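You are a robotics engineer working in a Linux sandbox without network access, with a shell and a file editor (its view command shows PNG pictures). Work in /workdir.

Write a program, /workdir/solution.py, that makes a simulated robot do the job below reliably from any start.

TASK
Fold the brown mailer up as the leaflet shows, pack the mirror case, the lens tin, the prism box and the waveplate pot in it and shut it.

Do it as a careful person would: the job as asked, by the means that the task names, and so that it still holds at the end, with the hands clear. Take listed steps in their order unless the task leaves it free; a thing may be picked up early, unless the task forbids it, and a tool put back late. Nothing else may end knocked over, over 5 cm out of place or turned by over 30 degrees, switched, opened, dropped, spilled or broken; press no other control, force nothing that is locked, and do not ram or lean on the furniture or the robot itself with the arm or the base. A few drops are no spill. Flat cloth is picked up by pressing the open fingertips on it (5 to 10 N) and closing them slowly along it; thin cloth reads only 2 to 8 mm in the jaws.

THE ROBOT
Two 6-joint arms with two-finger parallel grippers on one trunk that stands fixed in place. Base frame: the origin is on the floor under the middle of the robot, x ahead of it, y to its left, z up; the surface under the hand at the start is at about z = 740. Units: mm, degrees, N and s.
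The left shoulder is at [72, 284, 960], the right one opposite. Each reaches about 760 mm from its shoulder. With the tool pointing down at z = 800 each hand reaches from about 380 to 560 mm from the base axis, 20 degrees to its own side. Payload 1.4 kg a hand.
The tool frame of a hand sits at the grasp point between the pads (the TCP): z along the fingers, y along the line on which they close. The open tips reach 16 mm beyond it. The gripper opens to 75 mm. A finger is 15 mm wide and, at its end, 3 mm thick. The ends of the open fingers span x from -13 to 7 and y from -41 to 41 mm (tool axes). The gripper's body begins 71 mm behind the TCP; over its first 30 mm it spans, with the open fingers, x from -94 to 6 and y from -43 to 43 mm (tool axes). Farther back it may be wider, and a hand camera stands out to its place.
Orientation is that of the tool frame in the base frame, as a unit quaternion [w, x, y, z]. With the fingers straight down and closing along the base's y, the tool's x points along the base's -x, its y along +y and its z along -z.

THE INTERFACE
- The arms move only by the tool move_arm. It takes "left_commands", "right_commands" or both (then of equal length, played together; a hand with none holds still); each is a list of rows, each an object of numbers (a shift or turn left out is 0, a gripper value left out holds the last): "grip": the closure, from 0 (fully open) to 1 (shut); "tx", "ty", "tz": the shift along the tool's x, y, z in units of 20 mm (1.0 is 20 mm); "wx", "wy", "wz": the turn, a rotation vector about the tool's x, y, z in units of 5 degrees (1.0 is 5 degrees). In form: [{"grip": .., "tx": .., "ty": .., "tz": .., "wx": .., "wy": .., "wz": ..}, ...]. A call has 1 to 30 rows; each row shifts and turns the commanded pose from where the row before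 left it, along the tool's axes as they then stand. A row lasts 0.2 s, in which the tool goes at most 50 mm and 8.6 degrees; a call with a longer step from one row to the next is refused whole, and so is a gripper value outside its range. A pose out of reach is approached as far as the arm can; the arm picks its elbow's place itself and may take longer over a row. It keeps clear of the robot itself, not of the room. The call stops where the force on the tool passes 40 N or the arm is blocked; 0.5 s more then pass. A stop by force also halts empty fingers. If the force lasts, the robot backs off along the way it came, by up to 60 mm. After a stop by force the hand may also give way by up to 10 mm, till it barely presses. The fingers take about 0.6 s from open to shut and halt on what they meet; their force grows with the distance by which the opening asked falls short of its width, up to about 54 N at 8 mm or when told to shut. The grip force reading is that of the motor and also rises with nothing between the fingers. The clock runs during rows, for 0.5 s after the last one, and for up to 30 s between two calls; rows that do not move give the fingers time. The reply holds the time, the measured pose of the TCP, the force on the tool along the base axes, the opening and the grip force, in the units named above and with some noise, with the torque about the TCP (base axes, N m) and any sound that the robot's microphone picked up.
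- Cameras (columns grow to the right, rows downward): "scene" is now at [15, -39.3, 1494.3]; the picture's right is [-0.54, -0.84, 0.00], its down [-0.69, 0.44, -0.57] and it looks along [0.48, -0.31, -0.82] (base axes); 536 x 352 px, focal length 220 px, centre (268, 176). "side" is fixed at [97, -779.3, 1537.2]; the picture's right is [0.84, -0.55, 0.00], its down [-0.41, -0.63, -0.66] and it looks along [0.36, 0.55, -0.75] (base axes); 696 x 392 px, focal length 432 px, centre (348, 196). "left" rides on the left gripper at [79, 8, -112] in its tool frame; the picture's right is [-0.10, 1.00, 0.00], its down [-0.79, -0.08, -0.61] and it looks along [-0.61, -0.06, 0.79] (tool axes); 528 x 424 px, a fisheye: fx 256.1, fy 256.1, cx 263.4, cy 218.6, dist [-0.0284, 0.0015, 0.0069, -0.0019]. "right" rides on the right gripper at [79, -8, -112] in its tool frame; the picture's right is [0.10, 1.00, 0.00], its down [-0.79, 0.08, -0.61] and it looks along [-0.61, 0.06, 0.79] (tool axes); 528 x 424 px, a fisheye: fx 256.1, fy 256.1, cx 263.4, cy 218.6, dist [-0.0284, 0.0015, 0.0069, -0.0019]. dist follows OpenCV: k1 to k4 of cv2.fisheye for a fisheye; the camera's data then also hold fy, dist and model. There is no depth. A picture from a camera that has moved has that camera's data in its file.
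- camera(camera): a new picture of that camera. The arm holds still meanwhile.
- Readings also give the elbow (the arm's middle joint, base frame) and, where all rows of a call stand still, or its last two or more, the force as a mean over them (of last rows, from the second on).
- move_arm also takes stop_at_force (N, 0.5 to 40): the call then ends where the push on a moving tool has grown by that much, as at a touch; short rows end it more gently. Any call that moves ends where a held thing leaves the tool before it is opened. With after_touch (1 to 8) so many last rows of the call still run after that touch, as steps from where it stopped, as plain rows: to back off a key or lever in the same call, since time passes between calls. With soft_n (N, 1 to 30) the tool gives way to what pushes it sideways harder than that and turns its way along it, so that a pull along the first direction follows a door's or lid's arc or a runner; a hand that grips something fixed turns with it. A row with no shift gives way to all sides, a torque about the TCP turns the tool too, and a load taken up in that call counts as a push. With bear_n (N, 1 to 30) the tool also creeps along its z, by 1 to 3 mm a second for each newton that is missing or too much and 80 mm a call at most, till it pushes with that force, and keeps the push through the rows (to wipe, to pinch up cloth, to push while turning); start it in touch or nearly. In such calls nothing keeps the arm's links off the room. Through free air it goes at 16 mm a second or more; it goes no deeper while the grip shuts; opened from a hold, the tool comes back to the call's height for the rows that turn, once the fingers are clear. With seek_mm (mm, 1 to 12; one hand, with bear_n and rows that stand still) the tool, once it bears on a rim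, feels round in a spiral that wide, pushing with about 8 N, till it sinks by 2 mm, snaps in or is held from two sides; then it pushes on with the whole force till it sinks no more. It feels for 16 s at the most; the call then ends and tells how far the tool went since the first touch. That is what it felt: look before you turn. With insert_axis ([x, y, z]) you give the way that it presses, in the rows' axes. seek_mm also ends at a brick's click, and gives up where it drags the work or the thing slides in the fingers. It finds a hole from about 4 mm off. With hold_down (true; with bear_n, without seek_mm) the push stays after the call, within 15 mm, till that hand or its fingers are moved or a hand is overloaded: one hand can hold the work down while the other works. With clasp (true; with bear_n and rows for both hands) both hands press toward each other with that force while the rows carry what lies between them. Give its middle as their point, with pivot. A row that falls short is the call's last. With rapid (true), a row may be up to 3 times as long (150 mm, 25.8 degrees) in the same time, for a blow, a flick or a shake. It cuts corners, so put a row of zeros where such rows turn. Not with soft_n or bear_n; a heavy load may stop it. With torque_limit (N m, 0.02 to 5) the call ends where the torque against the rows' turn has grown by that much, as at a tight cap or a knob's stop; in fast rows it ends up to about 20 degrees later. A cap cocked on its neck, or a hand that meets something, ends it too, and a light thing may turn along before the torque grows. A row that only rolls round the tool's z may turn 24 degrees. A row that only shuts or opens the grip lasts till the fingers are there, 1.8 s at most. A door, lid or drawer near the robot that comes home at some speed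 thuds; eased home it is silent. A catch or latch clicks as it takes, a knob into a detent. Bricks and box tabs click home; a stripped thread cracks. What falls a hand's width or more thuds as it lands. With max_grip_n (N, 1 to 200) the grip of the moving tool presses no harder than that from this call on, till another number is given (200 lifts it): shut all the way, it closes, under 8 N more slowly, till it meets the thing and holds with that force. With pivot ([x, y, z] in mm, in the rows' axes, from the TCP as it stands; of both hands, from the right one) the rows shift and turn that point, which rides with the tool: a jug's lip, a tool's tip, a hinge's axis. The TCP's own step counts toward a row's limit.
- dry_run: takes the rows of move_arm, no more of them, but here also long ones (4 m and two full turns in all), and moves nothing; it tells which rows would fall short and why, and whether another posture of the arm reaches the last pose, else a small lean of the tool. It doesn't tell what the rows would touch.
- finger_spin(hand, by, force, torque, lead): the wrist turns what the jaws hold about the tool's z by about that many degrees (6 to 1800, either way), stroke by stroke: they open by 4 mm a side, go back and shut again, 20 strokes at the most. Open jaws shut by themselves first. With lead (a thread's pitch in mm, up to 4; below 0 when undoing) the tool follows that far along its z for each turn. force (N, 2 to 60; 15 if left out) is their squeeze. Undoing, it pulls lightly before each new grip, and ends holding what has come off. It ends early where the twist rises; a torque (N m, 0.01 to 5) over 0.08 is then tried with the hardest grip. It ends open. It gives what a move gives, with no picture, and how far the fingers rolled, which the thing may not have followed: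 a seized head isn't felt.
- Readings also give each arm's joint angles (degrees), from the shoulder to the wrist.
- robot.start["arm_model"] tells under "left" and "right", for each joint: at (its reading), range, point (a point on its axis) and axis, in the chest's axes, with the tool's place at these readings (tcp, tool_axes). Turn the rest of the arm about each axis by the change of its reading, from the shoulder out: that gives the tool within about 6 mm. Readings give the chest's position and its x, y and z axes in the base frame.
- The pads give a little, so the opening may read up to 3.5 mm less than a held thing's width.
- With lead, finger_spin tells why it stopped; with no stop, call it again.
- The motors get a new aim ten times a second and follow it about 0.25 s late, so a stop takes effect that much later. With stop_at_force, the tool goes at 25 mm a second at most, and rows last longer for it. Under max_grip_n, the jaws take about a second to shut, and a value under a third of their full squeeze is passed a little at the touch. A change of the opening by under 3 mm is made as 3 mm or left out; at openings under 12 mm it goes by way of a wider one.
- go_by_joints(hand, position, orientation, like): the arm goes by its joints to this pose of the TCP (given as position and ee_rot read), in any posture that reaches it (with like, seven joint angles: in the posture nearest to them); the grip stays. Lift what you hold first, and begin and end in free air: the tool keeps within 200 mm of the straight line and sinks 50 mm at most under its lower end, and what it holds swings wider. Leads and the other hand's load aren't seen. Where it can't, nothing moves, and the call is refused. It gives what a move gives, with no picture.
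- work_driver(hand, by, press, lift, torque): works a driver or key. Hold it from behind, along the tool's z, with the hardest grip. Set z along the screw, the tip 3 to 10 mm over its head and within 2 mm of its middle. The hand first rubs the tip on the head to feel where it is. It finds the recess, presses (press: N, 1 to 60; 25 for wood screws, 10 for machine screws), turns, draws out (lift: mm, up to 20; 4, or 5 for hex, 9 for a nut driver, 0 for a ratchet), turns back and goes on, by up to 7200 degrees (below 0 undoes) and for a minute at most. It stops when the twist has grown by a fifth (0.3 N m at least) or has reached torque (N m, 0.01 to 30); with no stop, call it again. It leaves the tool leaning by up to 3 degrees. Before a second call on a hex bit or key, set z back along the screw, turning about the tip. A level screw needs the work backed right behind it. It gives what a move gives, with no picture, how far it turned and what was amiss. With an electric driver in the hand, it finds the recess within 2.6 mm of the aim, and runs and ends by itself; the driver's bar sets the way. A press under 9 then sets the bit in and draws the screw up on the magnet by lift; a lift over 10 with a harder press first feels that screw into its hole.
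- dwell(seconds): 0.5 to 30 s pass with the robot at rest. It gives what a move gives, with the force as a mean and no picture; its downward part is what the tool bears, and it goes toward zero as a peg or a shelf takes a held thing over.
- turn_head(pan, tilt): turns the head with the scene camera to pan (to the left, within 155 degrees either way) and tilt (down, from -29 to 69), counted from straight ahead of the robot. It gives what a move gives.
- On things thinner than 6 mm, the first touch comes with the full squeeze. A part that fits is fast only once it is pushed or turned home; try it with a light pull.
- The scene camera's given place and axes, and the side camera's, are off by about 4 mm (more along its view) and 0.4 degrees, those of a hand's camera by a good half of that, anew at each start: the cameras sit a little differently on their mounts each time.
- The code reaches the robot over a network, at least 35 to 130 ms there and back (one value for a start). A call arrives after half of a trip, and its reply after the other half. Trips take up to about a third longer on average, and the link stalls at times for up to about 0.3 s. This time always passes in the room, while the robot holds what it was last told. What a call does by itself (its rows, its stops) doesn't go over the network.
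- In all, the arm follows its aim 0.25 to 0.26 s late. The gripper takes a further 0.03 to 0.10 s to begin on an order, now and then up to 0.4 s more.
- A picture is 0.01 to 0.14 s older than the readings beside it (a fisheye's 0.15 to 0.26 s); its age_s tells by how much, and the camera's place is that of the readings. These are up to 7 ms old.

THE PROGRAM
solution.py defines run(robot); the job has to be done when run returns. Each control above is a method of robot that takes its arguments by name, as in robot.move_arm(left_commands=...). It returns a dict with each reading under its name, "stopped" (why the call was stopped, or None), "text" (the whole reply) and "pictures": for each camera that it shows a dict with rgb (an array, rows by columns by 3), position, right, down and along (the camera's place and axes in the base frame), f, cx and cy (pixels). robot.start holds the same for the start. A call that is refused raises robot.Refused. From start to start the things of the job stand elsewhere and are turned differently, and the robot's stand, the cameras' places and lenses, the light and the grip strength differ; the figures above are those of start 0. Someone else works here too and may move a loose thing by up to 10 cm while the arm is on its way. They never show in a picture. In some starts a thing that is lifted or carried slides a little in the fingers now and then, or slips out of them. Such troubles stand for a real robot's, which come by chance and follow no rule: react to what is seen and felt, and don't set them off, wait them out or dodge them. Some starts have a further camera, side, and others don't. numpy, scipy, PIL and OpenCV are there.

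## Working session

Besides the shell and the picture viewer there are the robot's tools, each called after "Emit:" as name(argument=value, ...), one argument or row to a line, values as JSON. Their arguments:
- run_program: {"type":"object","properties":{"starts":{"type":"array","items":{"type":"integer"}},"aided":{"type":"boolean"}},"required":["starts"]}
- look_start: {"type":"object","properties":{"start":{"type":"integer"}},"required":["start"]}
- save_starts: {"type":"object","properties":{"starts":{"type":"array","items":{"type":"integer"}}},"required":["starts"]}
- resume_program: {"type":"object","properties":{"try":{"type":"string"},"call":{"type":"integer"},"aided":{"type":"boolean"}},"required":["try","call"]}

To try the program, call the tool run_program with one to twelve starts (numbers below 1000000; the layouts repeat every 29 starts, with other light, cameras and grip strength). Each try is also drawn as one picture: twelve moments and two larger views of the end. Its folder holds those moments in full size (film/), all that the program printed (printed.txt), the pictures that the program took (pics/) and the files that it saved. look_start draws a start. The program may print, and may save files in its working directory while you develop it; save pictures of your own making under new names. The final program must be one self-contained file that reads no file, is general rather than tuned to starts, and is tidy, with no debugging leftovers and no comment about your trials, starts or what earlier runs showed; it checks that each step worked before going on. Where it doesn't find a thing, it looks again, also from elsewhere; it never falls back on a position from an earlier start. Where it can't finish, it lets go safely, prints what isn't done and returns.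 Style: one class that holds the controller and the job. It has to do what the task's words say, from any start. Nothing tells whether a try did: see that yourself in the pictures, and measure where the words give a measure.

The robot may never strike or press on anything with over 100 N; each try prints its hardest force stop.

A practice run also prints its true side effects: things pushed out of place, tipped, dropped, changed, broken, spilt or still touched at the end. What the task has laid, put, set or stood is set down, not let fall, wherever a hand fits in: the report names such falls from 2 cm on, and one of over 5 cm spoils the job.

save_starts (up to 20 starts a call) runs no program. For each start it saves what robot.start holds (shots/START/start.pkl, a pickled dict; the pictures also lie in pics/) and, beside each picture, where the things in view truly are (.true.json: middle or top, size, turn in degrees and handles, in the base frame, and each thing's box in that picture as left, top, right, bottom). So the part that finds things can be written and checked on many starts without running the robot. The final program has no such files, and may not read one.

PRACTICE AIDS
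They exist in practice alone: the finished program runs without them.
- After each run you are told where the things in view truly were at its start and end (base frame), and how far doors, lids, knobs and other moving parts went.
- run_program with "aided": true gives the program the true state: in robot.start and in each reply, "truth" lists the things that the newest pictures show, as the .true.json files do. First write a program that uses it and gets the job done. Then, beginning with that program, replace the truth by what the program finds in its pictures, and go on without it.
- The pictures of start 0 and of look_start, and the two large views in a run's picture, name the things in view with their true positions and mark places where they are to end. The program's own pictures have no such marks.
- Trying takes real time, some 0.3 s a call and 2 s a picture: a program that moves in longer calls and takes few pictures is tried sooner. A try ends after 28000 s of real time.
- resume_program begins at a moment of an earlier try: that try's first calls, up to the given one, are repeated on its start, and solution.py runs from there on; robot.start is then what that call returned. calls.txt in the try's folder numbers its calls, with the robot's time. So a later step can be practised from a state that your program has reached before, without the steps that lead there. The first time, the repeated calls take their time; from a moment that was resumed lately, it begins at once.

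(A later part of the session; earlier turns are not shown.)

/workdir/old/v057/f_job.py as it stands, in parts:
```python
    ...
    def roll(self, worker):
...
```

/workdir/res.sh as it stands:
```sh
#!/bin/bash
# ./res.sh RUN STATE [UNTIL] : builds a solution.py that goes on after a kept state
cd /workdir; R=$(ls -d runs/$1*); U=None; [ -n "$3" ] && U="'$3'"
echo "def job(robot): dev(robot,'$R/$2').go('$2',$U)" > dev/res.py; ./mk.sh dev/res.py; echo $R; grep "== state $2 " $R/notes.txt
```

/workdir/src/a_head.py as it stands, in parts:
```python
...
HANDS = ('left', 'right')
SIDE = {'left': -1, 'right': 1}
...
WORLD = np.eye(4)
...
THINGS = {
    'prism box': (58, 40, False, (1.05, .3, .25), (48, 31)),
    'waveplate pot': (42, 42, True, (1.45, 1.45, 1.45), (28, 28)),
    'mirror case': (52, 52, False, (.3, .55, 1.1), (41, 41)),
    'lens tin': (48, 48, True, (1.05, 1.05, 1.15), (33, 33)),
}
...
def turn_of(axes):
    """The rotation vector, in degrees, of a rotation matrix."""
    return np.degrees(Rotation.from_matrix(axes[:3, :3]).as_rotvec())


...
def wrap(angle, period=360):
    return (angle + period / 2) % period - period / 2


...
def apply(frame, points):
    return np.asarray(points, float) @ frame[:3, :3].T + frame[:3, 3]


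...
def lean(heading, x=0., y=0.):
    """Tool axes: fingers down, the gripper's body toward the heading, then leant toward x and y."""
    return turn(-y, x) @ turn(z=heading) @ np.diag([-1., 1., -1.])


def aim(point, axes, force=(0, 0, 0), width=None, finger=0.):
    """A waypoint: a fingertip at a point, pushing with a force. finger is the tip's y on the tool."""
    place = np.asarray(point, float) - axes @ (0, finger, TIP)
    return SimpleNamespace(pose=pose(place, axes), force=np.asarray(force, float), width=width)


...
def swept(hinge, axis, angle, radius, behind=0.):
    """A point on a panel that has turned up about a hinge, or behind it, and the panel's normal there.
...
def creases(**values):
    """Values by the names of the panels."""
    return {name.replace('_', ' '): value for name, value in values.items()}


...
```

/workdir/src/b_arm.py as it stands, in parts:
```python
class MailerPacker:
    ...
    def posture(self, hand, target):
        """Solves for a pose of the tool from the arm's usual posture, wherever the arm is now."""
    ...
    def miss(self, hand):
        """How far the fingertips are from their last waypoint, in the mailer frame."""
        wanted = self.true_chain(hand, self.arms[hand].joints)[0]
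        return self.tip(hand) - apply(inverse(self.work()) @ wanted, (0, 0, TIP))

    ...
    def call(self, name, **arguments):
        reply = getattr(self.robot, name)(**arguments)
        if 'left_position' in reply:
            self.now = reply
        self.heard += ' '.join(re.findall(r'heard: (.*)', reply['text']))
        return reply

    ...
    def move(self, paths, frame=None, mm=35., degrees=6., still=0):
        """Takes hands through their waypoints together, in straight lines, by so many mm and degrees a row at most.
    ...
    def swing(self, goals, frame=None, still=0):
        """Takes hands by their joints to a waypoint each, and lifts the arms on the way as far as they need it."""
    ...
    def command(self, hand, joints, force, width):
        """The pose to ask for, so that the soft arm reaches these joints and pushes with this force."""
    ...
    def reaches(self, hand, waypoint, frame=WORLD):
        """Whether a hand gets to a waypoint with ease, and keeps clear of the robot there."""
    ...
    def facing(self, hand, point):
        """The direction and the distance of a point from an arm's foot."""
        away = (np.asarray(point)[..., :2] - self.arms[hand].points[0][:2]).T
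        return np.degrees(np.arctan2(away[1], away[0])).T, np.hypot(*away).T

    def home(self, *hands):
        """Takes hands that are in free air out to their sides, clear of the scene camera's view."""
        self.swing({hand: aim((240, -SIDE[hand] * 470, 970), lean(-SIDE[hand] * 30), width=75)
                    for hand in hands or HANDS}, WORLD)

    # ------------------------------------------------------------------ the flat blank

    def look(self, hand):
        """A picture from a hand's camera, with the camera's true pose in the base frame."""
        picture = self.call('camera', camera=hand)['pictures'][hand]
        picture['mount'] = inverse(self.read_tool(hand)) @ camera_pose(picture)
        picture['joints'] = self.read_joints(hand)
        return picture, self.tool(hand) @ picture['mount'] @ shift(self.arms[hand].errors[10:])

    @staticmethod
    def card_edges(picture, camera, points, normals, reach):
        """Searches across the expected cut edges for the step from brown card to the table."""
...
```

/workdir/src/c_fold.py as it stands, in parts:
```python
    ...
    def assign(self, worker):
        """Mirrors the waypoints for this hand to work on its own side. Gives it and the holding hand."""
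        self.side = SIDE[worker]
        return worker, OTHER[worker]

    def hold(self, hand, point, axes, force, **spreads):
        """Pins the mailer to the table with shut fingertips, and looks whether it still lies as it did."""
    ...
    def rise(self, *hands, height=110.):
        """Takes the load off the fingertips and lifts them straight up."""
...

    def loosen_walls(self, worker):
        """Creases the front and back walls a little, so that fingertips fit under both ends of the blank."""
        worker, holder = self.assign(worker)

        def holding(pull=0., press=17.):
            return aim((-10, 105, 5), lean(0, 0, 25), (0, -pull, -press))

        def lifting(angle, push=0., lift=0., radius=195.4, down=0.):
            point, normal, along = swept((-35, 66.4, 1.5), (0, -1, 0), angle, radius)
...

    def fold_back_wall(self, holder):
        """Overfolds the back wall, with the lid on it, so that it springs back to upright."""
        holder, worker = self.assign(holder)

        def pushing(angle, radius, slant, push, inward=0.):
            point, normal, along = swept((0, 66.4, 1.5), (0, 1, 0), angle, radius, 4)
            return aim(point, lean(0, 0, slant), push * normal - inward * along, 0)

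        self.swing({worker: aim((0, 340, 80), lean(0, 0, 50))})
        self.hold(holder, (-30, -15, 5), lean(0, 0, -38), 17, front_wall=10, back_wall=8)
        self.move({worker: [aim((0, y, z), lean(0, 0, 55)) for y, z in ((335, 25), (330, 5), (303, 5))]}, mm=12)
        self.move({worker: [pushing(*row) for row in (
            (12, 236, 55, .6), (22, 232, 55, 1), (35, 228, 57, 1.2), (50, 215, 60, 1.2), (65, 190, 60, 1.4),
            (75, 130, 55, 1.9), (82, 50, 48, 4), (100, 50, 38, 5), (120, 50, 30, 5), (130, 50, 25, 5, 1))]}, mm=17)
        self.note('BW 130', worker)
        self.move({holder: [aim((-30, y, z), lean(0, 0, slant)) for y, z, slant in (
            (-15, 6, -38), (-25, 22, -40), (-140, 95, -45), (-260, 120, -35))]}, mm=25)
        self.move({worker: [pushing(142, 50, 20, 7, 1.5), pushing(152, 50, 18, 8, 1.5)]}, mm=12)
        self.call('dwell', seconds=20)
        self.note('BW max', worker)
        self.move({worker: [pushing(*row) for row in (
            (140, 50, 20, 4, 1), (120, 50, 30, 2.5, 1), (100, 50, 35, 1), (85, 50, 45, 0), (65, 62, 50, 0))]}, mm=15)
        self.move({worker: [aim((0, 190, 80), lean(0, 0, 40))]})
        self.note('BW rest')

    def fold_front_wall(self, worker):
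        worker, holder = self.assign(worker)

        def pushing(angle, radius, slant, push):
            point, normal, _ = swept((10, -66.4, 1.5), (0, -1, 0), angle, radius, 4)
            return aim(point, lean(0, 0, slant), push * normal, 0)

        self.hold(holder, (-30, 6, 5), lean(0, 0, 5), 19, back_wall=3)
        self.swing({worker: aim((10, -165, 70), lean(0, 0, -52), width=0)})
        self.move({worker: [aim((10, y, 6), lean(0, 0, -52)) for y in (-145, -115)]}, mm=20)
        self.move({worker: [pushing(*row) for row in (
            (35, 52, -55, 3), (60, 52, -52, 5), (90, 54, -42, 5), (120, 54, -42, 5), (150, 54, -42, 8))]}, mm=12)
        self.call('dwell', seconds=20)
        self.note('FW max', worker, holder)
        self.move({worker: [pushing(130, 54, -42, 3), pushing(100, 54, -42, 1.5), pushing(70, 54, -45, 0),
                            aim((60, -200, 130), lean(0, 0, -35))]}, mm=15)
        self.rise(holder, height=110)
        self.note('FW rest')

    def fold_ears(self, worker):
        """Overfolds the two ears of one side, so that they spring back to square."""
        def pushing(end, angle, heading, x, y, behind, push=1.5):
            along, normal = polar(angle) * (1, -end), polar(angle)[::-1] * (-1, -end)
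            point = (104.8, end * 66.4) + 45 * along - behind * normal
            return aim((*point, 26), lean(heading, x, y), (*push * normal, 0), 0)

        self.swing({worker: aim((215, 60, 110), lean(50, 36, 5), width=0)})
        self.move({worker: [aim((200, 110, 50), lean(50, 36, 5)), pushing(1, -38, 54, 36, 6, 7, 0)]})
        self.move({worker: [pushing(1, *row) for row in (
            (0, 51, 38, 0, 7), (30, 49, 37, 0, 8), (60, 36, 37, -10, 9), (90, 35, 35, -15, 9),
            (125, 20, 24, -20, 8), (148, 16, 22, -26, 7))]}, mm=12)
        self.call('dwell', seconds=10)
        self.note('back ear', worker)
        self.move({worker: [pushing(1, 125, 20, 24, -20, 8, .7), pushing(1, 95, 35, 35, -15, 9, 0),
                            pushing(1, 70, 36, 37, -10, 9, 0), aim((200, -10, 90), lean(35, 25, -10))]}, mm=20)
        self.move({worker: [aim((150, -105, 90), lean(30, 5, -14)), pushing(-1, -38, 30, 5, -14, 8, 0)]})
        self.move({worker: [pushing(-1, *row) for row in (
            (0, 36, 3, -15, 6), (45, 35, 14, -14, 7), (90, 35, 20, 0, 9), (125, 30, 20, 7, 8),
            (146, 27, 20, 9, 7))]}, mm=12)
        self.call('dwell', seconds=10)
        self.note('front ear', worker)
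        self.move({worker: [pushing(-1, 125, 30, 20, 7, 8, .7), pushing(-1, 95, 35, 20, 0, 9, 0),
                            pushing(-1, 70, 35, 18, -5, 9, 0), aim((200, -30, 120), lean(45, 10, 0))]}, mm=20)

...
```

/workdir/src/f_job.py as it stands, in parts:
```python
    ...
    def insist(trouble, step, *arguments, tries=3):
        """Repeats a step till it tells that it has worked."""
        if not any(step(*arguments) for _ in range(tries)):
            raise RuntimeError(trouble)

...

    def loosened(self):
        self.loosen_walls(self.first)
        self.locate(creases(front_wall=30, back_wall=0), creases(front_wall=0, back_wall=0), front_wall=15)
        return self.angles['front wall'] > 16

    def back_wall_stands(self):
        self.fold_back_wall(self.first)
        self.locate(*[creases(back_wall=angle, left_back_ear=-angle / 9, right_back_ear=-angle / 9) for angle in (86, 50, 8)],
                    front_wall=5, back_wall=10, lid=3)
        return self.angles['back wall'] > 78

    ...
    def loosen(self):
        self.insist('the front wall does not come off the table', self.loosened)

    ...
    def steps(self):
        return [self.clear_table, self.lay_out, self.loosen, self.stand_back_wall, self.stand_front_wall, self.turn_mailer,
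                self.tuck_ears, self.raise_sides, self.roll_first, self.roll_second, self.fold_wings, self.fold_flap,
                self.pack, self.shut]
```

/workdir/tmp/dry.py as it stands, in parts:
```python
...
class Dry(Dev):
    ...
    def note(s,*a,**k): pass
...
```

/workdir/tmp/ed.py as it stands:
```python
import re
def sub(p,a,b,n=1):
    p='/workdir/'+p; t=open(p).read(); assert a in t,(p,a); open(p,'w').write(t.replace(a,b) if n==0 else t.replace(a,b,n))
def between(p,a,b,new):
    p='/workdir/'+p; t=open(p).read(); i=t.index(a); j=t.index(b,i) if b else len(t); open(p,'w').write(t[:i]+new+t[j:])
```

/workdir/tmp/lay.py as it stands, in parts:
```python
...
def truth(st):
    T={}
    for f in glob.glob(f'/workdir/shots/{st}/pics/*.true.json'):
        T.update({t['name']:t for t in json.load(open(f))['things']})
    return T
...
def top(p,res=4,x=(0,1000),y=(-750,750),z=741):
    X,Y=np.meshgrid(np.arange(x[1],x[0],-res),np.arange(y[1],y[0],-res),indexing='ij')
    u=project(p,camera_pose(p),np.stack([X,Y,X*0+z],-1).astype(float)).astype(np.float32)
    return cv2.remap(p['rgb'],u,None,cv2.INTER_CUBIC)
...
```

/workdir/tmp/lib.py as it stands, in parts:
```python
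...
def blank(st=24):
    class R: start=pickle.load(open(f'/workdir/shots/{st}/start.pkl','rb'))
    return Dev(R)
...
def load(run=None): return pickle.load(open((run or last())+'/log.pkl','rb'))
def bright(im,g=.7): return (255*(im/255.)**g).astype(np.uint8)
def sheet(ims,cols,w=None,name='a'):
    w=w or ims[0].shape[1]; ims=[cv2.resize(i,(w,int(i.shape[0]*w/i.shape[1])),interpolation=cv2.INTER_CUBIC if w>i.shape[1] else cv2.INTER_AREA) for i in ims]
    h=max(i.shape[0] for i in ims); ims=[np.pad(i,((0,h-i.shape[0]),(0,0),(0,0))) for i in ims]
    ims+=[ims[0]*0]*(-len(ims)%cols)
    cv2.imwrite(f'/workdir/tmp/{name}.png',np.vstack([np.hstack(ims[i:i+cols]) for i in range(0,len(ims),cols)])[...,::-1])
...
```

```bash
cd /workdir
python3 - <<'E'
exec(open('tmp/lib.py').read())
for run in ('058_start3','058_start0'):
    L=load('runs/'+run); print(run)
    for e in L:
        n=e['now']
        if e['name']=='camera' and all(abs(abs(n[h+'_position'][1])-470)<40 and n[h+'_position'][2]>950 for h in HANDS):
            print(e['call'],int(n['clock']),*[(n[h+'_position'],np.round(turn_of(Rotation.from_quat(np.roll(n[h+'_ee_rot'],-1)).as_matrix()@lean(-SIDE[h]*30).T),1).tolist()) for h in HANDS])
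E
sed -n 30,32p runs/058_start3/calls.txt | cut -c1-600
```

```text
058_start3
3 5 ([239.0, 469.4, 988.3], [0.2, 0.1, -0.3]) ([238.6, -470.8, 986.6], [-0.4, 0.2, -0.1])
4 5 ([239.0, 469.4, 988.3], [0.2, 0.1, -0.3]) ([238.6, -470.8, 986.6], [-0.4, 0.2, -0.1])
23 44 ([264.3, 483.2, 981.0], [1.9, -6.0, -0.3]) ([231.2, -475.7, 986.5], [1.2, 0.1, -3.6])
24 44 ([264.3, 483.2, 981.0], [1.9, -6.0, -0.3]) ([231.2, -475.7, 986.5], [1.2, 0.1, -3.6])
26 48 ([268.5, 476.8, 979.7], [2.0, -6.2, -1.6]) ([231.1, -475.7, 986.5], [1.2, 0.1, -3.6])
27 48 ([268.5, 476.8, 979.7], [2.0, -6.2, -1.6]) ([231.1, -475.7, 986.5], [1.2, 0.1, -3.6])
41 71 ([266.4, 475.5, 980.2], [2.3, -5.9, -1.3]) ([230.7, -475.7, 986.6], [1.2, 0.1, -3.6])
55 91 ([266.4, 476.7, 979.0], [2.1, -5.7, -1.7]) ([230.4, -476.1, 986.7], [1.2, 0.1, -3.7])
69 110 ([266.7, 476.4, 979.9], [2.2, -5.8, -1.5]) ([230.2, -476.1, 986.8], [1.2, 0.1, -3.7])
83 130 ([265.6, 476.6, 978.0], [2.1, -5.7, -1.7]) ([230.1, -476.1, 986.9], [1.2, 0.1, -3.7])
97 150 ([266.2, 476.6, 978.6], [2.3, -5.8, -1.6]) ([230.2, -475.8, 987.1], [1.2, 0.1, -3.7])
111 169 ([265.8, 476.4, 978.4], [2.3, -5.8, -1.6]) ([230.2, -475.8, 987.1], [1.2, 0.1, -3.7])
125 189 ([265.3, 476.4, 978.1], [2.3, -5.9, -1.6]) ([230.1, -475.8, 987.2], [1.1, 0.3, -3.7])
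139 209 ([264.7, 476.6, 978.3], [2.2, -5.9, -1.7]) ([230.0, -475.8, 987.3], [1.1, 0.3, -3.7])
154 229 ([263.7, 476.6, 979.3], [2.4, -6.0, -1.6]) ([229.9, -475.8, 987.3], [1.1, 0.3, -3.7])
169 252 ([265.1, 475.5, 978.3], [2.2, -5.9, -1.8]) ([229.9, -475.8, 987.4], [1.1, 0.3, -3.7])
170 252 ([265.1, 475.5, 978.3], [2.2, -5.9, -1.8]) ([229.9, -475.8, 987.4], [1.1, 0.3, -3.7])
180 276 ([264.8, 475.7, 977.7], [2.0, -6.5, -1.8]) ([232.1, -477.6, 987.6], [0.6, 0.4, -3.2])
190 292 ([266.6, 478.4, 980.3], [2.7, -6.6, -1.8]) ([231.7, -477.6, 987.9], [0.7, 0.3, -3.2])
209 347 ([270.0, 476.3, 983.7], [2.5, -6.7, -1.9]) ([231.3, -477.2, 988.4], [0.6, 0.4, -3.4])
210 347 ([270.0, 476.3, 983.7], [2.5, -6.7, -1.9]) ([231.3, -477.2, 988.4], [0.6, 0.4, -3.4])
269 535 ([269.2, 468.8, 1034.4], [15.5, -2.2, -3.0]) ([232.9, -474.8, 988.8], [0.1, 0.9, -3.2])
281 585 ([271.0, 474.3, 975.7], [3.3, -6.4, -2.3]) ([231.3, -476.4, 989.6], [0.5, 0.7, -3.2])
293 632 ([263.4, 470.8, 1027.7], [14.6, -3.1, -2.8]) ([234.6, -478.3, 988.6], [1.1, -0.2, -3.0])
294 632 ([263.4, 470.8, 1027.7], [14.6, -3.1, -2.8]) ([234.6, -478.3, 988.6], [1.1, -0.2, -3.0])
295 632 ([263.4, 470.8, 1027.7], [14.6, -3.1, -2.8]) ([234.6, -478.3, 988.6], [1.1, -0.2, -3.0])
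058_start0
3 6 ([239.3, 472.8, 989.0], [1.2, -0.0, -0.3]) ([240.2, -471.6, 986.3], [-0.1, 0.1, -0.1])
4 6 ([239.3, 472.8, 989.0], [1.2, -0.0, -0.3]) ([240.2, -471.6, 986.3], [-0.1, 0.1, -0.1])
23 45 ([252.0, 474.1, 987.3], [0.2, -1.5, 2.4]) ([242.1, -476.5, 985.1], [-0.7, -1.4, -3.1])
24 45 ([252.0, 474.1, 987.3], [0.2, -1.5, 2.4]) ([242.1, -476.5, 985.1], [-0.7, -1.4, -3.1])
26 48 ([251.4, 474.7, 985.7], [0.3, -1.6, 2.4]) ([242.0, -476.4, 985.1], [-0.7, -1.4, -3.1])
27 48 ([251.4, 474.7, 985.7], [0.3, -1.6, 2.4]) ([242.0, -476.4, 985.1], [-0.7, -1.4, -3.1])
41 73 ([250.7, 473.3, 985.8], [0.3, -1.2, 2.3]) ([240.9, -475.6, 984.8], [-0.7, -1.1, -3.1])
55 96 ([250.6, 473.2, 985.2], [0.5, -1.2, 2.2]) ([240.6, -475.4, 984.7], [-0.5, -1.2, -3.2])
56 96 ([250.6, 473.2, 985.2], [0.5, -1.2, 2.2]) ([240.6, -475.4, 984.7], [-0.5, -1.2, -3.2])
67 126 ([250.2, 474.5, 985.6], [0.7, -1.2, 2.2]) ([241.2, -475.9, 982.7], [-0.8, -1.0, -3.0])
77 146 ([249.2, 475.1, 985.8], [0.4, -1.2, 2.3]) ([241.3, -476.5, 982.6], [-0.9, -1.0, -2.9])
87 164 ([251.0, 474.9, 984.8], [0.2, -0.8, 2.4]) ([240.9, -476.8, 983.5], [-0.9, -1.2, -3.0])
106 219 ([250.1, 473.1, 988.9], [1.4, -1.6, 2.3]) ([246.2, -474.2, 984.6], [-1.1, -1.4, -2.9])
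107 219 ([250.1, 473.1, 988.9], [1.4, -1.6, 2.3]) ([246.2, -474.2, 984.6], [-1.1, -1.4, -2.9])
152 359 ([248.0, 474.0, 988.3], [1.2, -1.5, 2.6]) ([246.3, -475.9, 984.7], [-0.9, -1.4, -2.8])
153 359 ([248.0, 474.0, 988.3], [1.2, -1.5, 2.6]) ([246.3, -475.9, 984.7], [-0.9, -1.4, -2.8])
299 742 ([250.6, 473.3, 988.4], [1.6, -1.8, 2.0]) ([244.9, -475.0, 983.5], [-0.9, -1.1, -2.8])
301 744 ([250.5, 473.3, 988.4], [1.6, -1.8, 2.2]) ([245.0, -475.1, 983.6], [-1.0, -1.0, -2.8])
302 744 ([250.5, 473.3, 988.4], [1.6, -1.8, 2.2]) ([245.0, -475.1, 983.6], [-1.0, -1.0, -2.8])
318 776 ([249.6, 473.4, 988.1], [1.5, -1.7, 2.3]) ([244.5, -474.9, 982.0], [-1.0, -0.9, -3.1])
319 776 ([249.6, 473.4, 988.1], [1.5, -1.7, 2.3]) ([244.5, -474.9, 982.0], [-1.0, -0.9, -3.1])
335 806 ([248.9, 473.2, 988.2], [1.5, -1.7, 2.4]) ([244.5, -474.3, 981.7], [-0.8, -1.1, -3.1])
336 806 ([248.9, 473.2, 988.2], [1.5, -1.7, 2.4]) ([244.5, -474.3, 981.7], [-0.8, -1.1, -3.1])
352 833 ([248.0, 472.1, 986.9], [0.8, -1.2, 2.5]) ([245.2, -474.6, 982.3], [-0.8, -1.1, -3.1])
353 833 ([248.0, 472.1, 986.9], [0.8, -1.2, 2.5]) ([245.2, -474.6, 982.3], [-0.8, -1.1, -3.1])
369 860 ([246.8, 471.2, 986.3], [1.2, -1.3, 2.4]) ([245.4, -474.8, 982.5], [-0.8, -1.3, -3.1])
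395 910 ([246.9, 472.6, 987.4], [1.1, -1.5, 2.3]) ([245.5, -474.7, 984.3], [-1.0, -1.0, -3.1])
30 55.7 s move_arm
31 56.5 s move_arm
32 57.7 s move_arm
```

```bash
cd /workdir && python3 - <<'E'
exec(open('tmp/ed.py').read())
between('src/c_fold.py','    def loosen_walls','    def fold_back_wall','''    def lift_front_edge(self, worker, holder):
        """Presses a pad against the flat blank's front edge and lifts all up to the back wall. Tells whether it held."""
        def holding(pull=0.):
            return aim((-10, 105, 5), lean(0, 0, 25), (0, -pull, -17))

        def lifting(angle, push=0., lift=0., radius=195.4, down=0.):
            point, normal, along = swept((-35, 66.4, 1.5), (0, -1, 0), angle, radius)
            return aim(point, lean(0, 0, angle / 2 - 14), lift * normal - push * along - (0, 0, down), 30, -15)

        self.swing({worker: aim((-35, -150, 70), lean(0, 0, -10), width=30)})
        self.move({worker: [lifting(4, radius=204)]})
        # A first small lift leaves the edge a little off the table, so that the pad sits deeper for the second.
        for angles in ((1, 3, 8), (1, 3, 8, 16, 24, 33)):
            self.move({worker: [lifting(0, radius=201), lifting(0, radius=201, down=4), lifting(0, 4, down=6),
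                                lifting(0, 8, down=5)], holder: [holding()] * 3 + [holding(4)]}, mm=4, still=1)
            self.note('edge', worker)
            for angle in angles:
                self.move({worker: [lifting(angle, 8, min(1.8, .3 + angle / 8))]}, mm=3 + angle / 4)
                if self.miss(worker)[1] > 20:
                    self.note('slipped', worker)
                    self.move({worker: [lifting(angle + 8)], holder: [holding()]})
                    return False
            self.note('lift', worker)
            self.move({worker: [lifting(.7 * angle, 6, 1), lifting(.4 * angle, 4, .5), lifting(.27 * angle, 2),
                                lifting(.27 * angle, radius=203)], holder: [holding(3), holding()]}, mm=12)
        self.move({worker: [lifting(9, radius=220)]})
        return True

    @staticmethod
    def front_wall(angle, radius, slant, push):
        point, normal, _ = swept((25, -66.4, 1.5), (0, -1, 0), angle, radius, 4)
        return aim(point, lean(0, 0, slant), push * normal, 0)

    def loosen_walls(self, worker):
        """Creases the back and front walls a little, so that fingertips fit under both ends of the blank."""
        worker, holder = self.assign(worker)
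        self.hold(holder, (-10, 105, 5), lean(0, 0, 25), 17)
        self.insist('the front edge slips off the fingertip', self.lift_front_edge, worker, holder, tries=4)
        self.move({worker: [aim((25, y, z), lean(0, 0, -52), width=0) for y, z in ((-160, 35), (-145, 7), (-114, 7))]}, mm=12)
        self.move({holder: [aim((x, y, z), lean(0, 0, slant), (0, 0, -press)) for x, y, z, slant, press in (
            (-10, 105, 7, 25, 0), (-10, 105, 40, 25, 0), (-45, 10, 40, 10, 0), (-45, 10, 18, 10, 0))]})
        self.move({holder: [aim((-45, 10, 5), lean(0, 0, 10), (0, 0, -press)) for press in (0, 19)]}, mm=5)
        self.note('floor held', holder, worker)
        self.move({worker: [self.front_wall(*row) for row in ((30, 50, -55, 3), (50, 50, -53, 4.5), (70, 52, -50, 5))]}, mm=10)
        self.note('hook', worker)
        bore = np.linalg.norm(self.miss(worker)[1:]) < 14
        self.move({worker: [self.front_wall(50, 52, -52, 1.5), self.front_wall(25, 55, -55, 0), self.front_wall(20, 95, -55, 0)]},
                  mm=15)
        self.rise(holder, height=60)
        self.rise(worker, height=90)
        return bore

''')
between('src/c_fold.py','    def fold_front_wall','    def fold_ears','''    def fold_front_wall(self, worker):
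        """Overfolds the front wall, so that it springs back to upright."""
        worker, holder = self.assign(worker)
        self.hold(holder, (-45, 6, 5), lean(0, 0, 5), 19, back_wall=3)
        self.swing({worker: aim((25, -165, 70), lean(0, 0, -52), width=0)})
        self.move({worker: [aim((25, y, 9), lean(0, 0, -52)) for y in (-145, -115)]}, mm=20)
        self.move({worker: [self.front_wall(*row) for row in (
            (35, 52, -55, 3), (60, 52, -52, 5), (90, 54, -46, 5), (120, 54, -46, 5), (150, 54, -48, 8))]}, mm=12)
        self.call('dwell', seconds=20)
        self.note('FW max', worker, holder)
        self.move({worker: [self.front_wall(130, 54, -46, 3), self.front_wall(100, 54, -46, 1.5), self.front_wall(70, 54, -46, 0),
                            aim((60, -200, 130), lean(0, 0, -35))]}, mm=15)
        self.rise(holder, height=110)
        self.note('FW rest')

''')
sub('src/c_fold.py',"for y, z in ((335, 25), (330, 5), (303, 5))]}","for y, z in ((335, 25), (330, 9), (303, 9))]}")
between('src/f_job.py','    def loosened','    def back_wall_stands','')
sub('src/f_job.py',"self.insist('the front wall does not come off the table', self.loosened)","self.insist('the front wall does not come off the table', self.loosen_walls, self.first)\n        self.angles.update(creases(front_wall=30, back_wall=9))")
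sub('src/b_arm.py','''                    for hand in hands or HANDS}, WORLD)
''','''                    for hand in hands or HANDS}, WORLD)
        self.anchor(*hands or HANDS)

    def anchor(self, *hands):
        """Gives hands in free air their command anew as a pose, since it drifts over many relative steps."""
        for hand in hands:
            arm = self.arms[hand]
            x, y, z, w = Rotation.from_matrix(arm.command[:3, :3]).as_quat().tolist()
            self.note('anchor', hand)
            self.call('go_by_joints', hand=hand, position=arm.command[:3, 3].tolist(), orientation=[w, x, y, z],
                      like=self.now[hand + '_joint angles'])
            self.note('anchored', hand)
''')
E
cat tmp/dry.py; ./res.sh 058_start10 lay_out turn_mailer
```

```text
"""runs the folding steps offline on a perfect robot: reach and swing clearances. args: first hand"""
exec(open('/workdir/tmp/lib.py').read())
import time
class Dry(Dev):
    def call(s,name,**kw):
        s.calls+=1
        for h,a in s.arms.items():
            T=s.chain(h,a.joints)[0]; x,y,z,w=Rotation.from_matrix(T[:3,:3]).as_quat()
            s.now={**s.now,h+'_position':T[:3,3],h+'_ee_rot':[w,x,y,z],h+'_joint angles':np.insert(a.joints,2,0),h+'_width':max(a.width,2)}
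        s.heard+='click'; return {'stopped':None}
    def tool(s,h): return s.true_chain(h,s.arms[h].joints)[0]
    def locate(s,*o,**k):
        s.angles.update(o[0] if o else {}); return True
    def note(s,*a,**k): pass
    def remark(s,c,o):
        if c or '-v' in sys.argv: print('   ',s.calls,sys._getframe(2).f_code.co_name,o)
    def keep(s,n): print(n,s.calls)
    def pack(s): pass
for first in HANDS:
    class R: start=pickle.load(open('/workdir/shots/24/start.pkl','rb'))
    s=Dry(R); s.first=first; s.mailer=flat(*SIDEWAYS[first]); s.home(); t=time.time()
    try: s.go('lay_out')
    except RuntimeError as e:
        import traceback; print('ABORT',e,[f'{f.name}:{f.lineno}' for f in traceback.extract_tb(e.__traceback__)])
    print(first,'time',time.time()-t)
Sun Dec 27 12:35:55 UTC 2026
runs/058_start10
== state lay_out call 149
```

Emit:
resume_program(
  try="058_start10",
  call=149,
  aided=true,
)

```text
start 10: the program ran to its end; ended at 456 s after 64 calls; force stops 0; side effects: wj mailer front is still touched; picture: runs/060_start10/film.png
truly, at the start (base frame, mm): brown mailer middle [525.0, 65.0, 741.0], turned 44.0 degrees; mirror case middle [457.0, 386.0, 749.0], turned 78.0 degrees; brown mailer inside top [522.0, 67.0, 743.0], turned 44.0 degrees; lens tin middle [684.0, 326.0, 749.0], turned -7.0 degrees; prism box middle [390.0, -381.0, 749.0], turned 173.0 degrees; waveplate pot middle [473.0, -243.0, 749.0], turned -31.0 degrees; brown mailer left inner wall middle [374.0, -80.0, 741.0], turned to 0.0 degrees (shut 90.0, open 0.0); brown mailer left wall top middle [399.0, -57.0, 741.0], turned to 0.0 degrees (shut 90.0, open 0.0); brown mailer left outer wall middle [424.0, -32.0, 741.0], turned to 0.0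 degrees (shut 90.0, open 0.0); brown mailer left back ear middle [361.0, 41.0, 741.0], turned to 0.0 degrees (shut 90.0, open 0.0); brown mailer left lid wing middle [302.0, 122.0, 741.0], turned to 0.0 degrees (shut 90.0, open 0.0); brown mailer left front ear middle [495.0, -99.0, 741.0], turned to -0.0 degrees (shut 90.0, open 0.0); brown mailer lid middle [391.0, 205.0, 741.0], turned to -0.0 degrees (shut 90.0, open 0.0); brown mailer tuck flap middle [326.0, 272.0, 741.0], turned to -0.0 degrees (shut 90.0, open 0.0); brown mailer back wall middle [457.0, 135.0, 741.0], turned to -0.0 degrees (shut 90.0, open 0.0); brown mailer right lid wing middle [476.0, 290.0, 741.0], turned to 0.0 degrees (shut 90.0, open 0.0)
truly, at the end (base frame, mm): brown mailer middle [387.0, -9.0, 742.0], turned -91.0 degrees; mirror case middle [468.0, 406.0, 749.0], turned 105.0 degrees; brown mailer inside top [391.0, -9.0, 743.0], turned -91.0 degrees; lens tin middle [459.0, 493.0, 749.0], turned 17.0 degrees; prism box middle [390.0, -404.0, 749.0], turned 162.0 degrees; waveplate pot middle [484.0, -411.0, 749.0], turned -47.0 degrees; brown mailer left front ear middle [319.0, 127.0, 772.0], turned to -7.5 degrees (shut 90.0, open 0.0); brown mailer front wall middle [320.0, -8.0, 773.0], turned to 88.3 degrees (shut 90.0, open 0.0); brown mailer left outer wall middle [391.0, 131.0, 742.0], turned to 0.1 degrees (shut 90.0, open 0.0); brown mailer left wall top middle [391.0, 166.0, 742.0], turned to 1.0 degrees (shut 90.0, open 0.0); brown mailer back wall middle [459.0, -11.0, 773.0], turned to 80.5 degrees (shut 90.0, open 0.0); brown mailer left back ear middle [468.0, 123.0, 770.0], turned to -11.0 degrees (shut 90.0, open 0.0); brown mailer left inner wall middle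 [392.0, 200.0, 743.0], turned to 1.1 degrees (shut 90.0, open 0.0); brown mailer left lid wing middle [477.0, 109.0, 869.0], turned to 0.2 degrees (shut 90.0, open 0.0); brown mailer lid middle [475.0, -11.0, 868.0], turned to 0.3 degrees (shut 90.0, open 0.0); brown mailer right front ear middle [313.0, -142.0, 772.0], turned to -7.5 degrees (shut 90.0, open 0.0)
truly, parts that move: brown mailer left inner wall turns from 90 (shut) to 0 (open) degrees: 0 at the start, 0 to 1.2 on the way, 1.1 at the end; brown mailer left wall top turns from 90 (shut) to 0 (open) degrees: 0 at the start, 0 to 1.1 on the way, 1 at the end; brown mailer left outer wall turns from 90 (shut) to 0 (open) degrees: 0 at the start, 0 to 1.8 on the way, 0.1 at the end; brown mailer left back ear turns from 90 (shut) to 0 (open) degrees: 0 at the start, -24.8 to 0.2 on the way, -11 at the end; brown mailer left lid wing turns from 90 (shut) to 0 (open) degrees: 0 at the start, 0 to 0.2 on the way, 0.2 at the end; brown mailer left front ear turns from 90 (shut) to 0 (open) degrees: -0 at the start, -19.3 to 0.1 on the way, -7.5 at the end; brown mailer lid turns from 90 (shut) to 0 (open) degrees: -0 at the start, -5.6 to 0.7 on the way, 0.3 at the end; brown mailer tuck flap turns from 90 (shut) to 0 (open) degrees: -0 at the start, -1.2 to 0.1 on the way, -1.1 at the end
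DONE 213
```

```bash
cd /workdir && cat runs/060_start10/notes.txt; python3 - <<'E'
exec(open('tmp/lib.py').read())
L=load()
for i,e in enumerate(L):
    if e['name']=='go_by_joints': print(e['reply']['text'][:300].replace('\n',' | ')); print(L[i-1]['now']['clock'],e['now']['clock'])
E
```

```text
 fit 0.95 #153 d=-0,0,0
edge #156 d=-0,0,0 | r [-35 -116 4] e[0 -2 -2] F[-1 -7 1] w30.2
lift #159 d=-0,1,0 tilt 9 FW=3 BW=9 | r [-36 -113 35] e[-1 -1 4] F[-1 -9 -1] w30.4
edge #161 d=-0,0,0 FW=1 BW=0 | r [-37 -116 3] e[-2 -1 -2] F[-4 -8 3] w30.2
lift #167 d=-0,10,0 tilt 32 FW=8 BW=31 | r [-38 -82 109] e[-3 0 2] F[-2 -8 2] w30.4
floor held #172 d=1,1,0 FW=14 BW=9 | l [-44 6 7] e[1 -4 2] F[0 0 23] w0.0 | r [27 -121 4] e[2 -7 -3] F[1 -1 -3] w0.0
hook #173 d=1,1,0 FW=66 | r [25 -90 46] e[0 -2 -3] F[1 -4 -5] w0.0
== state loosen call 176
 fit 0.91 FW~46(30) BW~9(9) #181 d=0,0,0 FW=30
BW 130 #184 d=0,0,0 BW=128 LID=-6 | l [2 30 52] e[2 -8 10] F[-2 3 6] w0.0
BW max #187 d=0,0,0 BW=146 LID=0 LBE=-25 RBE=-25 | l [2 16 39] e[2 -8 10] F[0 2 10] w0.0
BW rest #189 d=-1,-1,0 BW=86 LBE=-11 RBE=-11
 fit 0.92 w605/12139/11074 FW~31(30) BW~88(86) LID~-1(0) #190 d=-0,-0,-0
== state stand_back_wall call 190
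 fit 0.92 BW~88(86) #194 d=2,-0,-0
FW max #198 d=2,-0,0 FW=143 LFE=-19 RFE=-19 | r [26 -24 37] e[1 -2 5] F[-1 -5 8] w0.0 | l [-43 4 6] e[0 -2 1] F[1 -2 21] w0.0
FW rest #200 d=2,-0,0 FW=85 LFE=-8
anchor #201 d=2,-0,0 | l [-237 477 230] e[-1 2 0] F[1 1 0] w75.0
anchored #202 d=2,-0,0 | l [-238 475 230] e[-2 0 0] F[2 1 0] w75.0
anchor #202 d=2,-0,0 | r [-102 -456 234] e[-2 -1 4] F[1 -1 0] w74.3
anchored #203 d=2,-0,0 | r [-103 -455 232] e[-2 0 2] F[1 0 1] w74.3
 fit 0.91 w637/726 FW~84(85) BW~88(86) LID~-2(0) #204 d=-0,-2,-0
== state stand_front_wall call 204
 fit 0.91 FW~84(85) BW~89(86) LID~-2(0) #205 d=-0,-1,-0
pinch #208 d=0,1,0 FW=89 BW=85 RFE=-8 | l [-66 -66 36] e[2 1 1] F[-1 2 2] w2.3
 fit 0.89 FW~84(89) BW~87(85) #210 d=-0,-1,0
 fit 0.93 FW~85(88) BW~83(80) #213 d=-1,-0,1 BW=80
== state turn_mailer call 213
clock: 434.8 | left_position: [245.7, 463.2, 986.9] | left_ee_rot: [0.007, -0.263, 0.965, -0.011] | left_contact_force: [1.8, 1.2, 0.5] | left_torque: [-0.01, -0.01, 0.0] | left_width: 75.0 | left_finger_force: 0.2 | left_joint angles: [-40.6, 3.7, 0.0, 99.1, 76.9, 88.5, -10.1] | left_elbow: [88.0, 323.9, 1222.9] | r
434.0 434.8
clock: 435.5 | left_position: [245.6, 463.2, 986.9] | left_ee_rot: [0.007, -0.263, 0.965, -0.011] | left_contact_force: [0.7, 0.8, 0.2] | left_torque: [0.02, -0.01, 0.01] | left_width: 75.0 | left_finger_force: 0.1 | left_joint angles: [-40.6, 3.7, 0.0, 99.1, 76.9, 88.5, -10.1] | left_elbow: [88.0, 323.9, 1222.9] | r
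434.8 435.5
```

```bash
cd /workdir && python3 - <<'E'
exec(open('tmp/lib.py').read())
L=load('runs/058_start2'); e=L[-3]; s=blank(2); s.things=e['things']; print(s.things, s.arms['right'].points[0], s.arms['right'].limits)
for h in HANDS: s.arms[h].errors=e['errors'][h]
p=s.things['prism box']; print(s.facing('right',p))
for hd in (p[2],p[2]+180,p[2]+90,p[2]-90):
  for pitch in (-15,0,15,25,35):
    T=s.holding(p,hd,pitch,7).pose; j,m=s.posture('right',T); w,c=apply(T,[(-44,0,-250),(98,0,-116)])
    print(round(wrap(hd)),pitch,j.round(),round(m,1),np.hypot(*(w-s.arms['right'].points[0])[:2]).round(),c.round(),s.reaches('right',s.holding(p,hd,pitch,7)),s.reaches('right',s.holding(p,hd,pitch,90)))
E
cat tmp/lay.py
```

```text
{'mirror case': array([530.7, 276. ,  -1.6]), 'prism box': array([ 268.8, -497.3,    2.3]), 'waveplate pot': array([ 518.9, -390.5,   30.8]), 'lens tin': array([445. , 399.2,  -0.1])} [  60.  -300.   919.2] [[-148.  173.]
 [ -88.  118.]
 [   2.  175.]
 [ -88.   88.]
 [   2.  178.]
 [-118.  118.]]
(np.float64(-43.3690435359928), np.float64(287.2471964838732))
2 -15 [-32.  41. 108.  43.  99. -38.] 0.0 374.0 [ 208. -500.  900.] True True
2 0 [-37.  30. 122.  28.  90. -43.] 0.0 320.0 [ 171. -501.  879.] True True
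2 15 [-43.  22. 135.  13.  80. -49.] 0.0 270.0 [ 140. -502.  849.] False False
2 25 [-49.  18. 142.   3.  71. -52.] 0.0 242.0 [ 124. -503.  825.] False False
2 35 [-54.  18. 148.  -7.  62. -55.] 0.0 222.0 [ 113. -504.  799.] False False
-178 -15 [-59.  20. 147.   5.  77. 116.] 0.0 224.0 [ 329. -495.  900.] False False
-178 0 [-52.  22. 137.  21.  87. 116.] 2.9 258.0 [ 367. -493.  879.] False False
-178 15 [-47.  27. 127.  34.  96. 116.] 6.4 306.0 [ 398. -492.  849.] False False
-178 25 [-44.  31. 120.  43. 101. 116.] 8.8 342.0 [ 413. -491.  825.] False False
-178 35 [-41.  36. 113.  51. 105. 116.] 11.2 378.0 [ 425. -491.  799.] False False
92 -15 [ -24.   22.  146.    7.  107. -116.] 2.8 222.0 [ 271. -558.  900.] False False
92 0 [ -30.   23.  137.   21.   97. -116.] 6.0 258.0 [ 273. -595.  879.] False False
92 15 [ -36.   27.  127.   33.   88. -116.] 9.5 307.0 [ 274. -626.  849.] False False
92 25 [ -39.   31.  121.   41.   83. -116.] 11.9 343.0 [ 275. -642.  825.] False False
92 35 [ -42.   35.  114.   49.   78. -116.] 14.4 379.0 [ 275. -653.  799.] False False
-88 -15 [-53.  41. 108.  44.  82.  30.] 0.0 375.0 [ 266. -437.  900.] True True
-88 0 [-48.  30. 122.  28.  90.  36.] 0.0 320.0 [ 265. -399.  879.] True True
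-88 15 [-42.  22. 135.  12. 101.  41.] 0.0 269.0 [ 264. -369.  849.] True True
-88 25 [-37.  18. 143.   2. 109.  44.] 0.0 241.0 [ 263. -353.  825.] True True
-88 35 [-31.  17. 149.  -8. 119.  47.] 0.0 220.0 [ 263. -341.  799.] True True
exec(open('/workdir/tmp/lib.py').read())
import json
def truth(st):
    T={}
    for f in glob.glob(f'/workdir/shots/{st}/pics/*.true.json'):
        T.update({t['name']:t for t in json.load(open(f))['things']})
    return T
def start(st): return pickle.load(open(f'/workdir/shots/{st}/start.pkl','rb'))
def top(p,res=4,x=(0,1000),y=(-750,750),z=741):
    X,Y=np.meshgrid(np.arange(x[1],x[0],-res),np.arange(y[1],y[0],-res),indexing='ij')
    u=project(p,camera_pose(p),np.stack([X,Y,X*0+z],-1).astype(float)).astype(np.float32)
    return cv2.remap(p['rgb'],u,None,cv2.INTER_CUBIC)
if __name__=='__main__':
    ims=[]
    for st in range(29):
        S=start(st); T=truth(st); im=bright(top(S['pictures']['scene'])); m=T['brown mailer']
        cv2.putText(im,f"{st}: {m['centre'][0]:.0f},{m['centre'][1]:.0f},{m['yaw']:.0f}",(3,14),0,.5,(255,255,0),1); ims.append(im)
        print(st,m['centre'][:2],m['yaw'],[(k[:4],[int(v) for v in T[k]['centre'][:2]]) for k in ('mirror case','lens tin','prism box','waveplate pot') if k in T],np.round(S['head pan, tilt']),'side' in S['pictures'])
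    sheet(ims,5)
```

```bash
cd /workdir && python3 - <<'E'
exec(open('tmp/lay.py').read().split("if __name__")[0])
L=load('runs/058_start2'); 
ims=[bright(top(L[3]['reply']['pictures']['scene'],res=2,x=(-100,400),z=890))]
p=[e['reply']['pictures'] for e in L if e['name']=='camera']
ims.append(bright(p[-1][list(p[-1])[0]]['rgb']))
sheet(ims,1,750)
for st in range(29):
    T=truth(st); print(st,[(k[:4],[int(v) for v in T[k]['centre'][:2]],int(T[k]['yaw'])) for k in ('mirror case','lens tin','prism box','waveplate pot') if k in T],[k for k in T if k not in THINGS and 'mailer' not in k])
E
```

```text
0 [('mirr', [512, 135], -21), ('lens', [360, 123], -129), ('pris', [263, -500], 87), ('wave', [402, -554], -146)] []
1 [('mirr', [359, 414], -21), ('lens', [439, 345], -77), ('pris', [283, -267], 44), ('wave', [377, -278], -108)] []
2 [('mirr', [463, 261], 135), ('lens', [436, 147], -37), ('pris', [272, -500], 2), ('wave', [523, -392], -74)] []
3 [('mirr', [323, 125], 155), ('lens', [499, 149], 101), ('pris', [352, -511], -78), ('wave', [661, -354], 134)] []
4 [('mirr', [290, 457], 21), ('lens', [594, 343], 16), ('pris', [282, -377], -80), ('wave', [400, -373], -71)] []
5 [('mirr', [449, 212], -101), ('lens', [414, 131], 52), ('pris', [355, -576], 11), ('wave', [317, -497], -130)] []
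6 [('mirr', [298, 94], -113), ('lens', [409, 220], 157), ('pris', [256, -434], -64), ('wave', [503, -478], -150)] []
7 [('mirr', [441, 304], -98), ('lens', [351, 282], -175), ('pris', [318, -484], 102), ('wave', [517, -318], -139)] []
8 [('mirr', [245, 230], -118), ('lens', [394, 190], 110), ('pris', [192, -333], -9), ('wave', [306, -447], 104)] []
9 [('mirr', [489, 344], 61), ('lens', [349, 282], 167), ('pris', [367, -501], 165), ('wave', [300, -354], 52)] []
10 [('mirr', [457, 386], 78), ('lens', [684, 326], -7), ('pris', [390, -381], 173), ('wave', [473, -243], -31)] []
11 [('mirr', [454, 286], -77), ('lens', [548, 246], 105), ('pris', [360, -413], 36), ('wave', [549, -420], -77)] []
12 [('mirr', [642, 506], 175), ('lens', [539, 325], 98), ('pris', [532, -349], 117), ('wave', [330, -178], -56)] []
13 [('mirr', [508, 185], 147), ('lens', [411, 215], -9), ('pris', [419, -436], 35), ('wave', [568, -432], 151)] []
14 [('mirr', [383, 287], 171), ('lens', [254, 229], -18), ('pris', [434, -528], -136), ('wave', [348, -389], -166)] []
15 [('mirr', [260, 483], -171), ('lens', [407, 419], 56), ('pris', [356, -328], 31), ('wave', [327, -242], -72)] []
16 [('mirr', [517, 205], 67), ('lens', [419, 303], -155), ('pris', [378, -418], -179), ('wave', [542, -377], -74)] []
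17 [('mirr', [407, 279], -20), ('lens', [580, 131], -86), ('pris', [534, -320], -11), ('wave', [546, -396], 139)] []
18 [('mirr', [502, 282], -100), ('lens', [655, 394], 68), ('pris', [348, -338], -42), ('wave', [550, -366], 75)] []
19 [('mirr', [375, 221], 93), ('lens', [273, 229], -122), ('pris', [358, -388], -140), ('wave', [349, -499], -19)] []
20 [('mirr', [394, 328], 173), ('lens', [286, 230], -67), ('pris', [385, -384], 19), ('wave', [467, -535], 10)] []
21 [('mirr', [411, 222], 22), ('lens', [597, 184], 139), ('pris', [395, -542], -140), ('wave', [651, -539], 104)] []
22 [('mirr', [516, 312], -170), ('lens', [295, 350], -177), ('pris', [328, -357], -18), ('wave', [496, -341], 6)] []
23 [('mirr', [552, 350], 63), ('lens', [345, 481], -150), ('pris', [295, -247], -58), ('wave', [410, -392], -176)] []
24 [('mirr', [577, 299], -42), ('lens', [486, 336], 67), ('pris', [292, -280], 128), ('wave', [483, -475], -160)] []
25 [('mirr', [288, 370], 77), ('lens', [450, 324], 115), ('pris', [605, -293], 49), ('wave', [495, -263], -96)] []
26 [('mirr', [376, 374], -70), ('lens', [481, 453], -53), ('pris', [437, -319], 86), ('wave', [306, -301], 42)] []
27 [('mirr', [404, 252], 142), ('lens', [423, 336], -94), ('pris', [482, -510], 10), ('wave', [481, -423], -95)] []
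28 [('mirr', [341, 301], -98), ('lens', [565, 286], -96), ('pris', [264, -184], 167), ('wave', [387, -358], -106)] []
```

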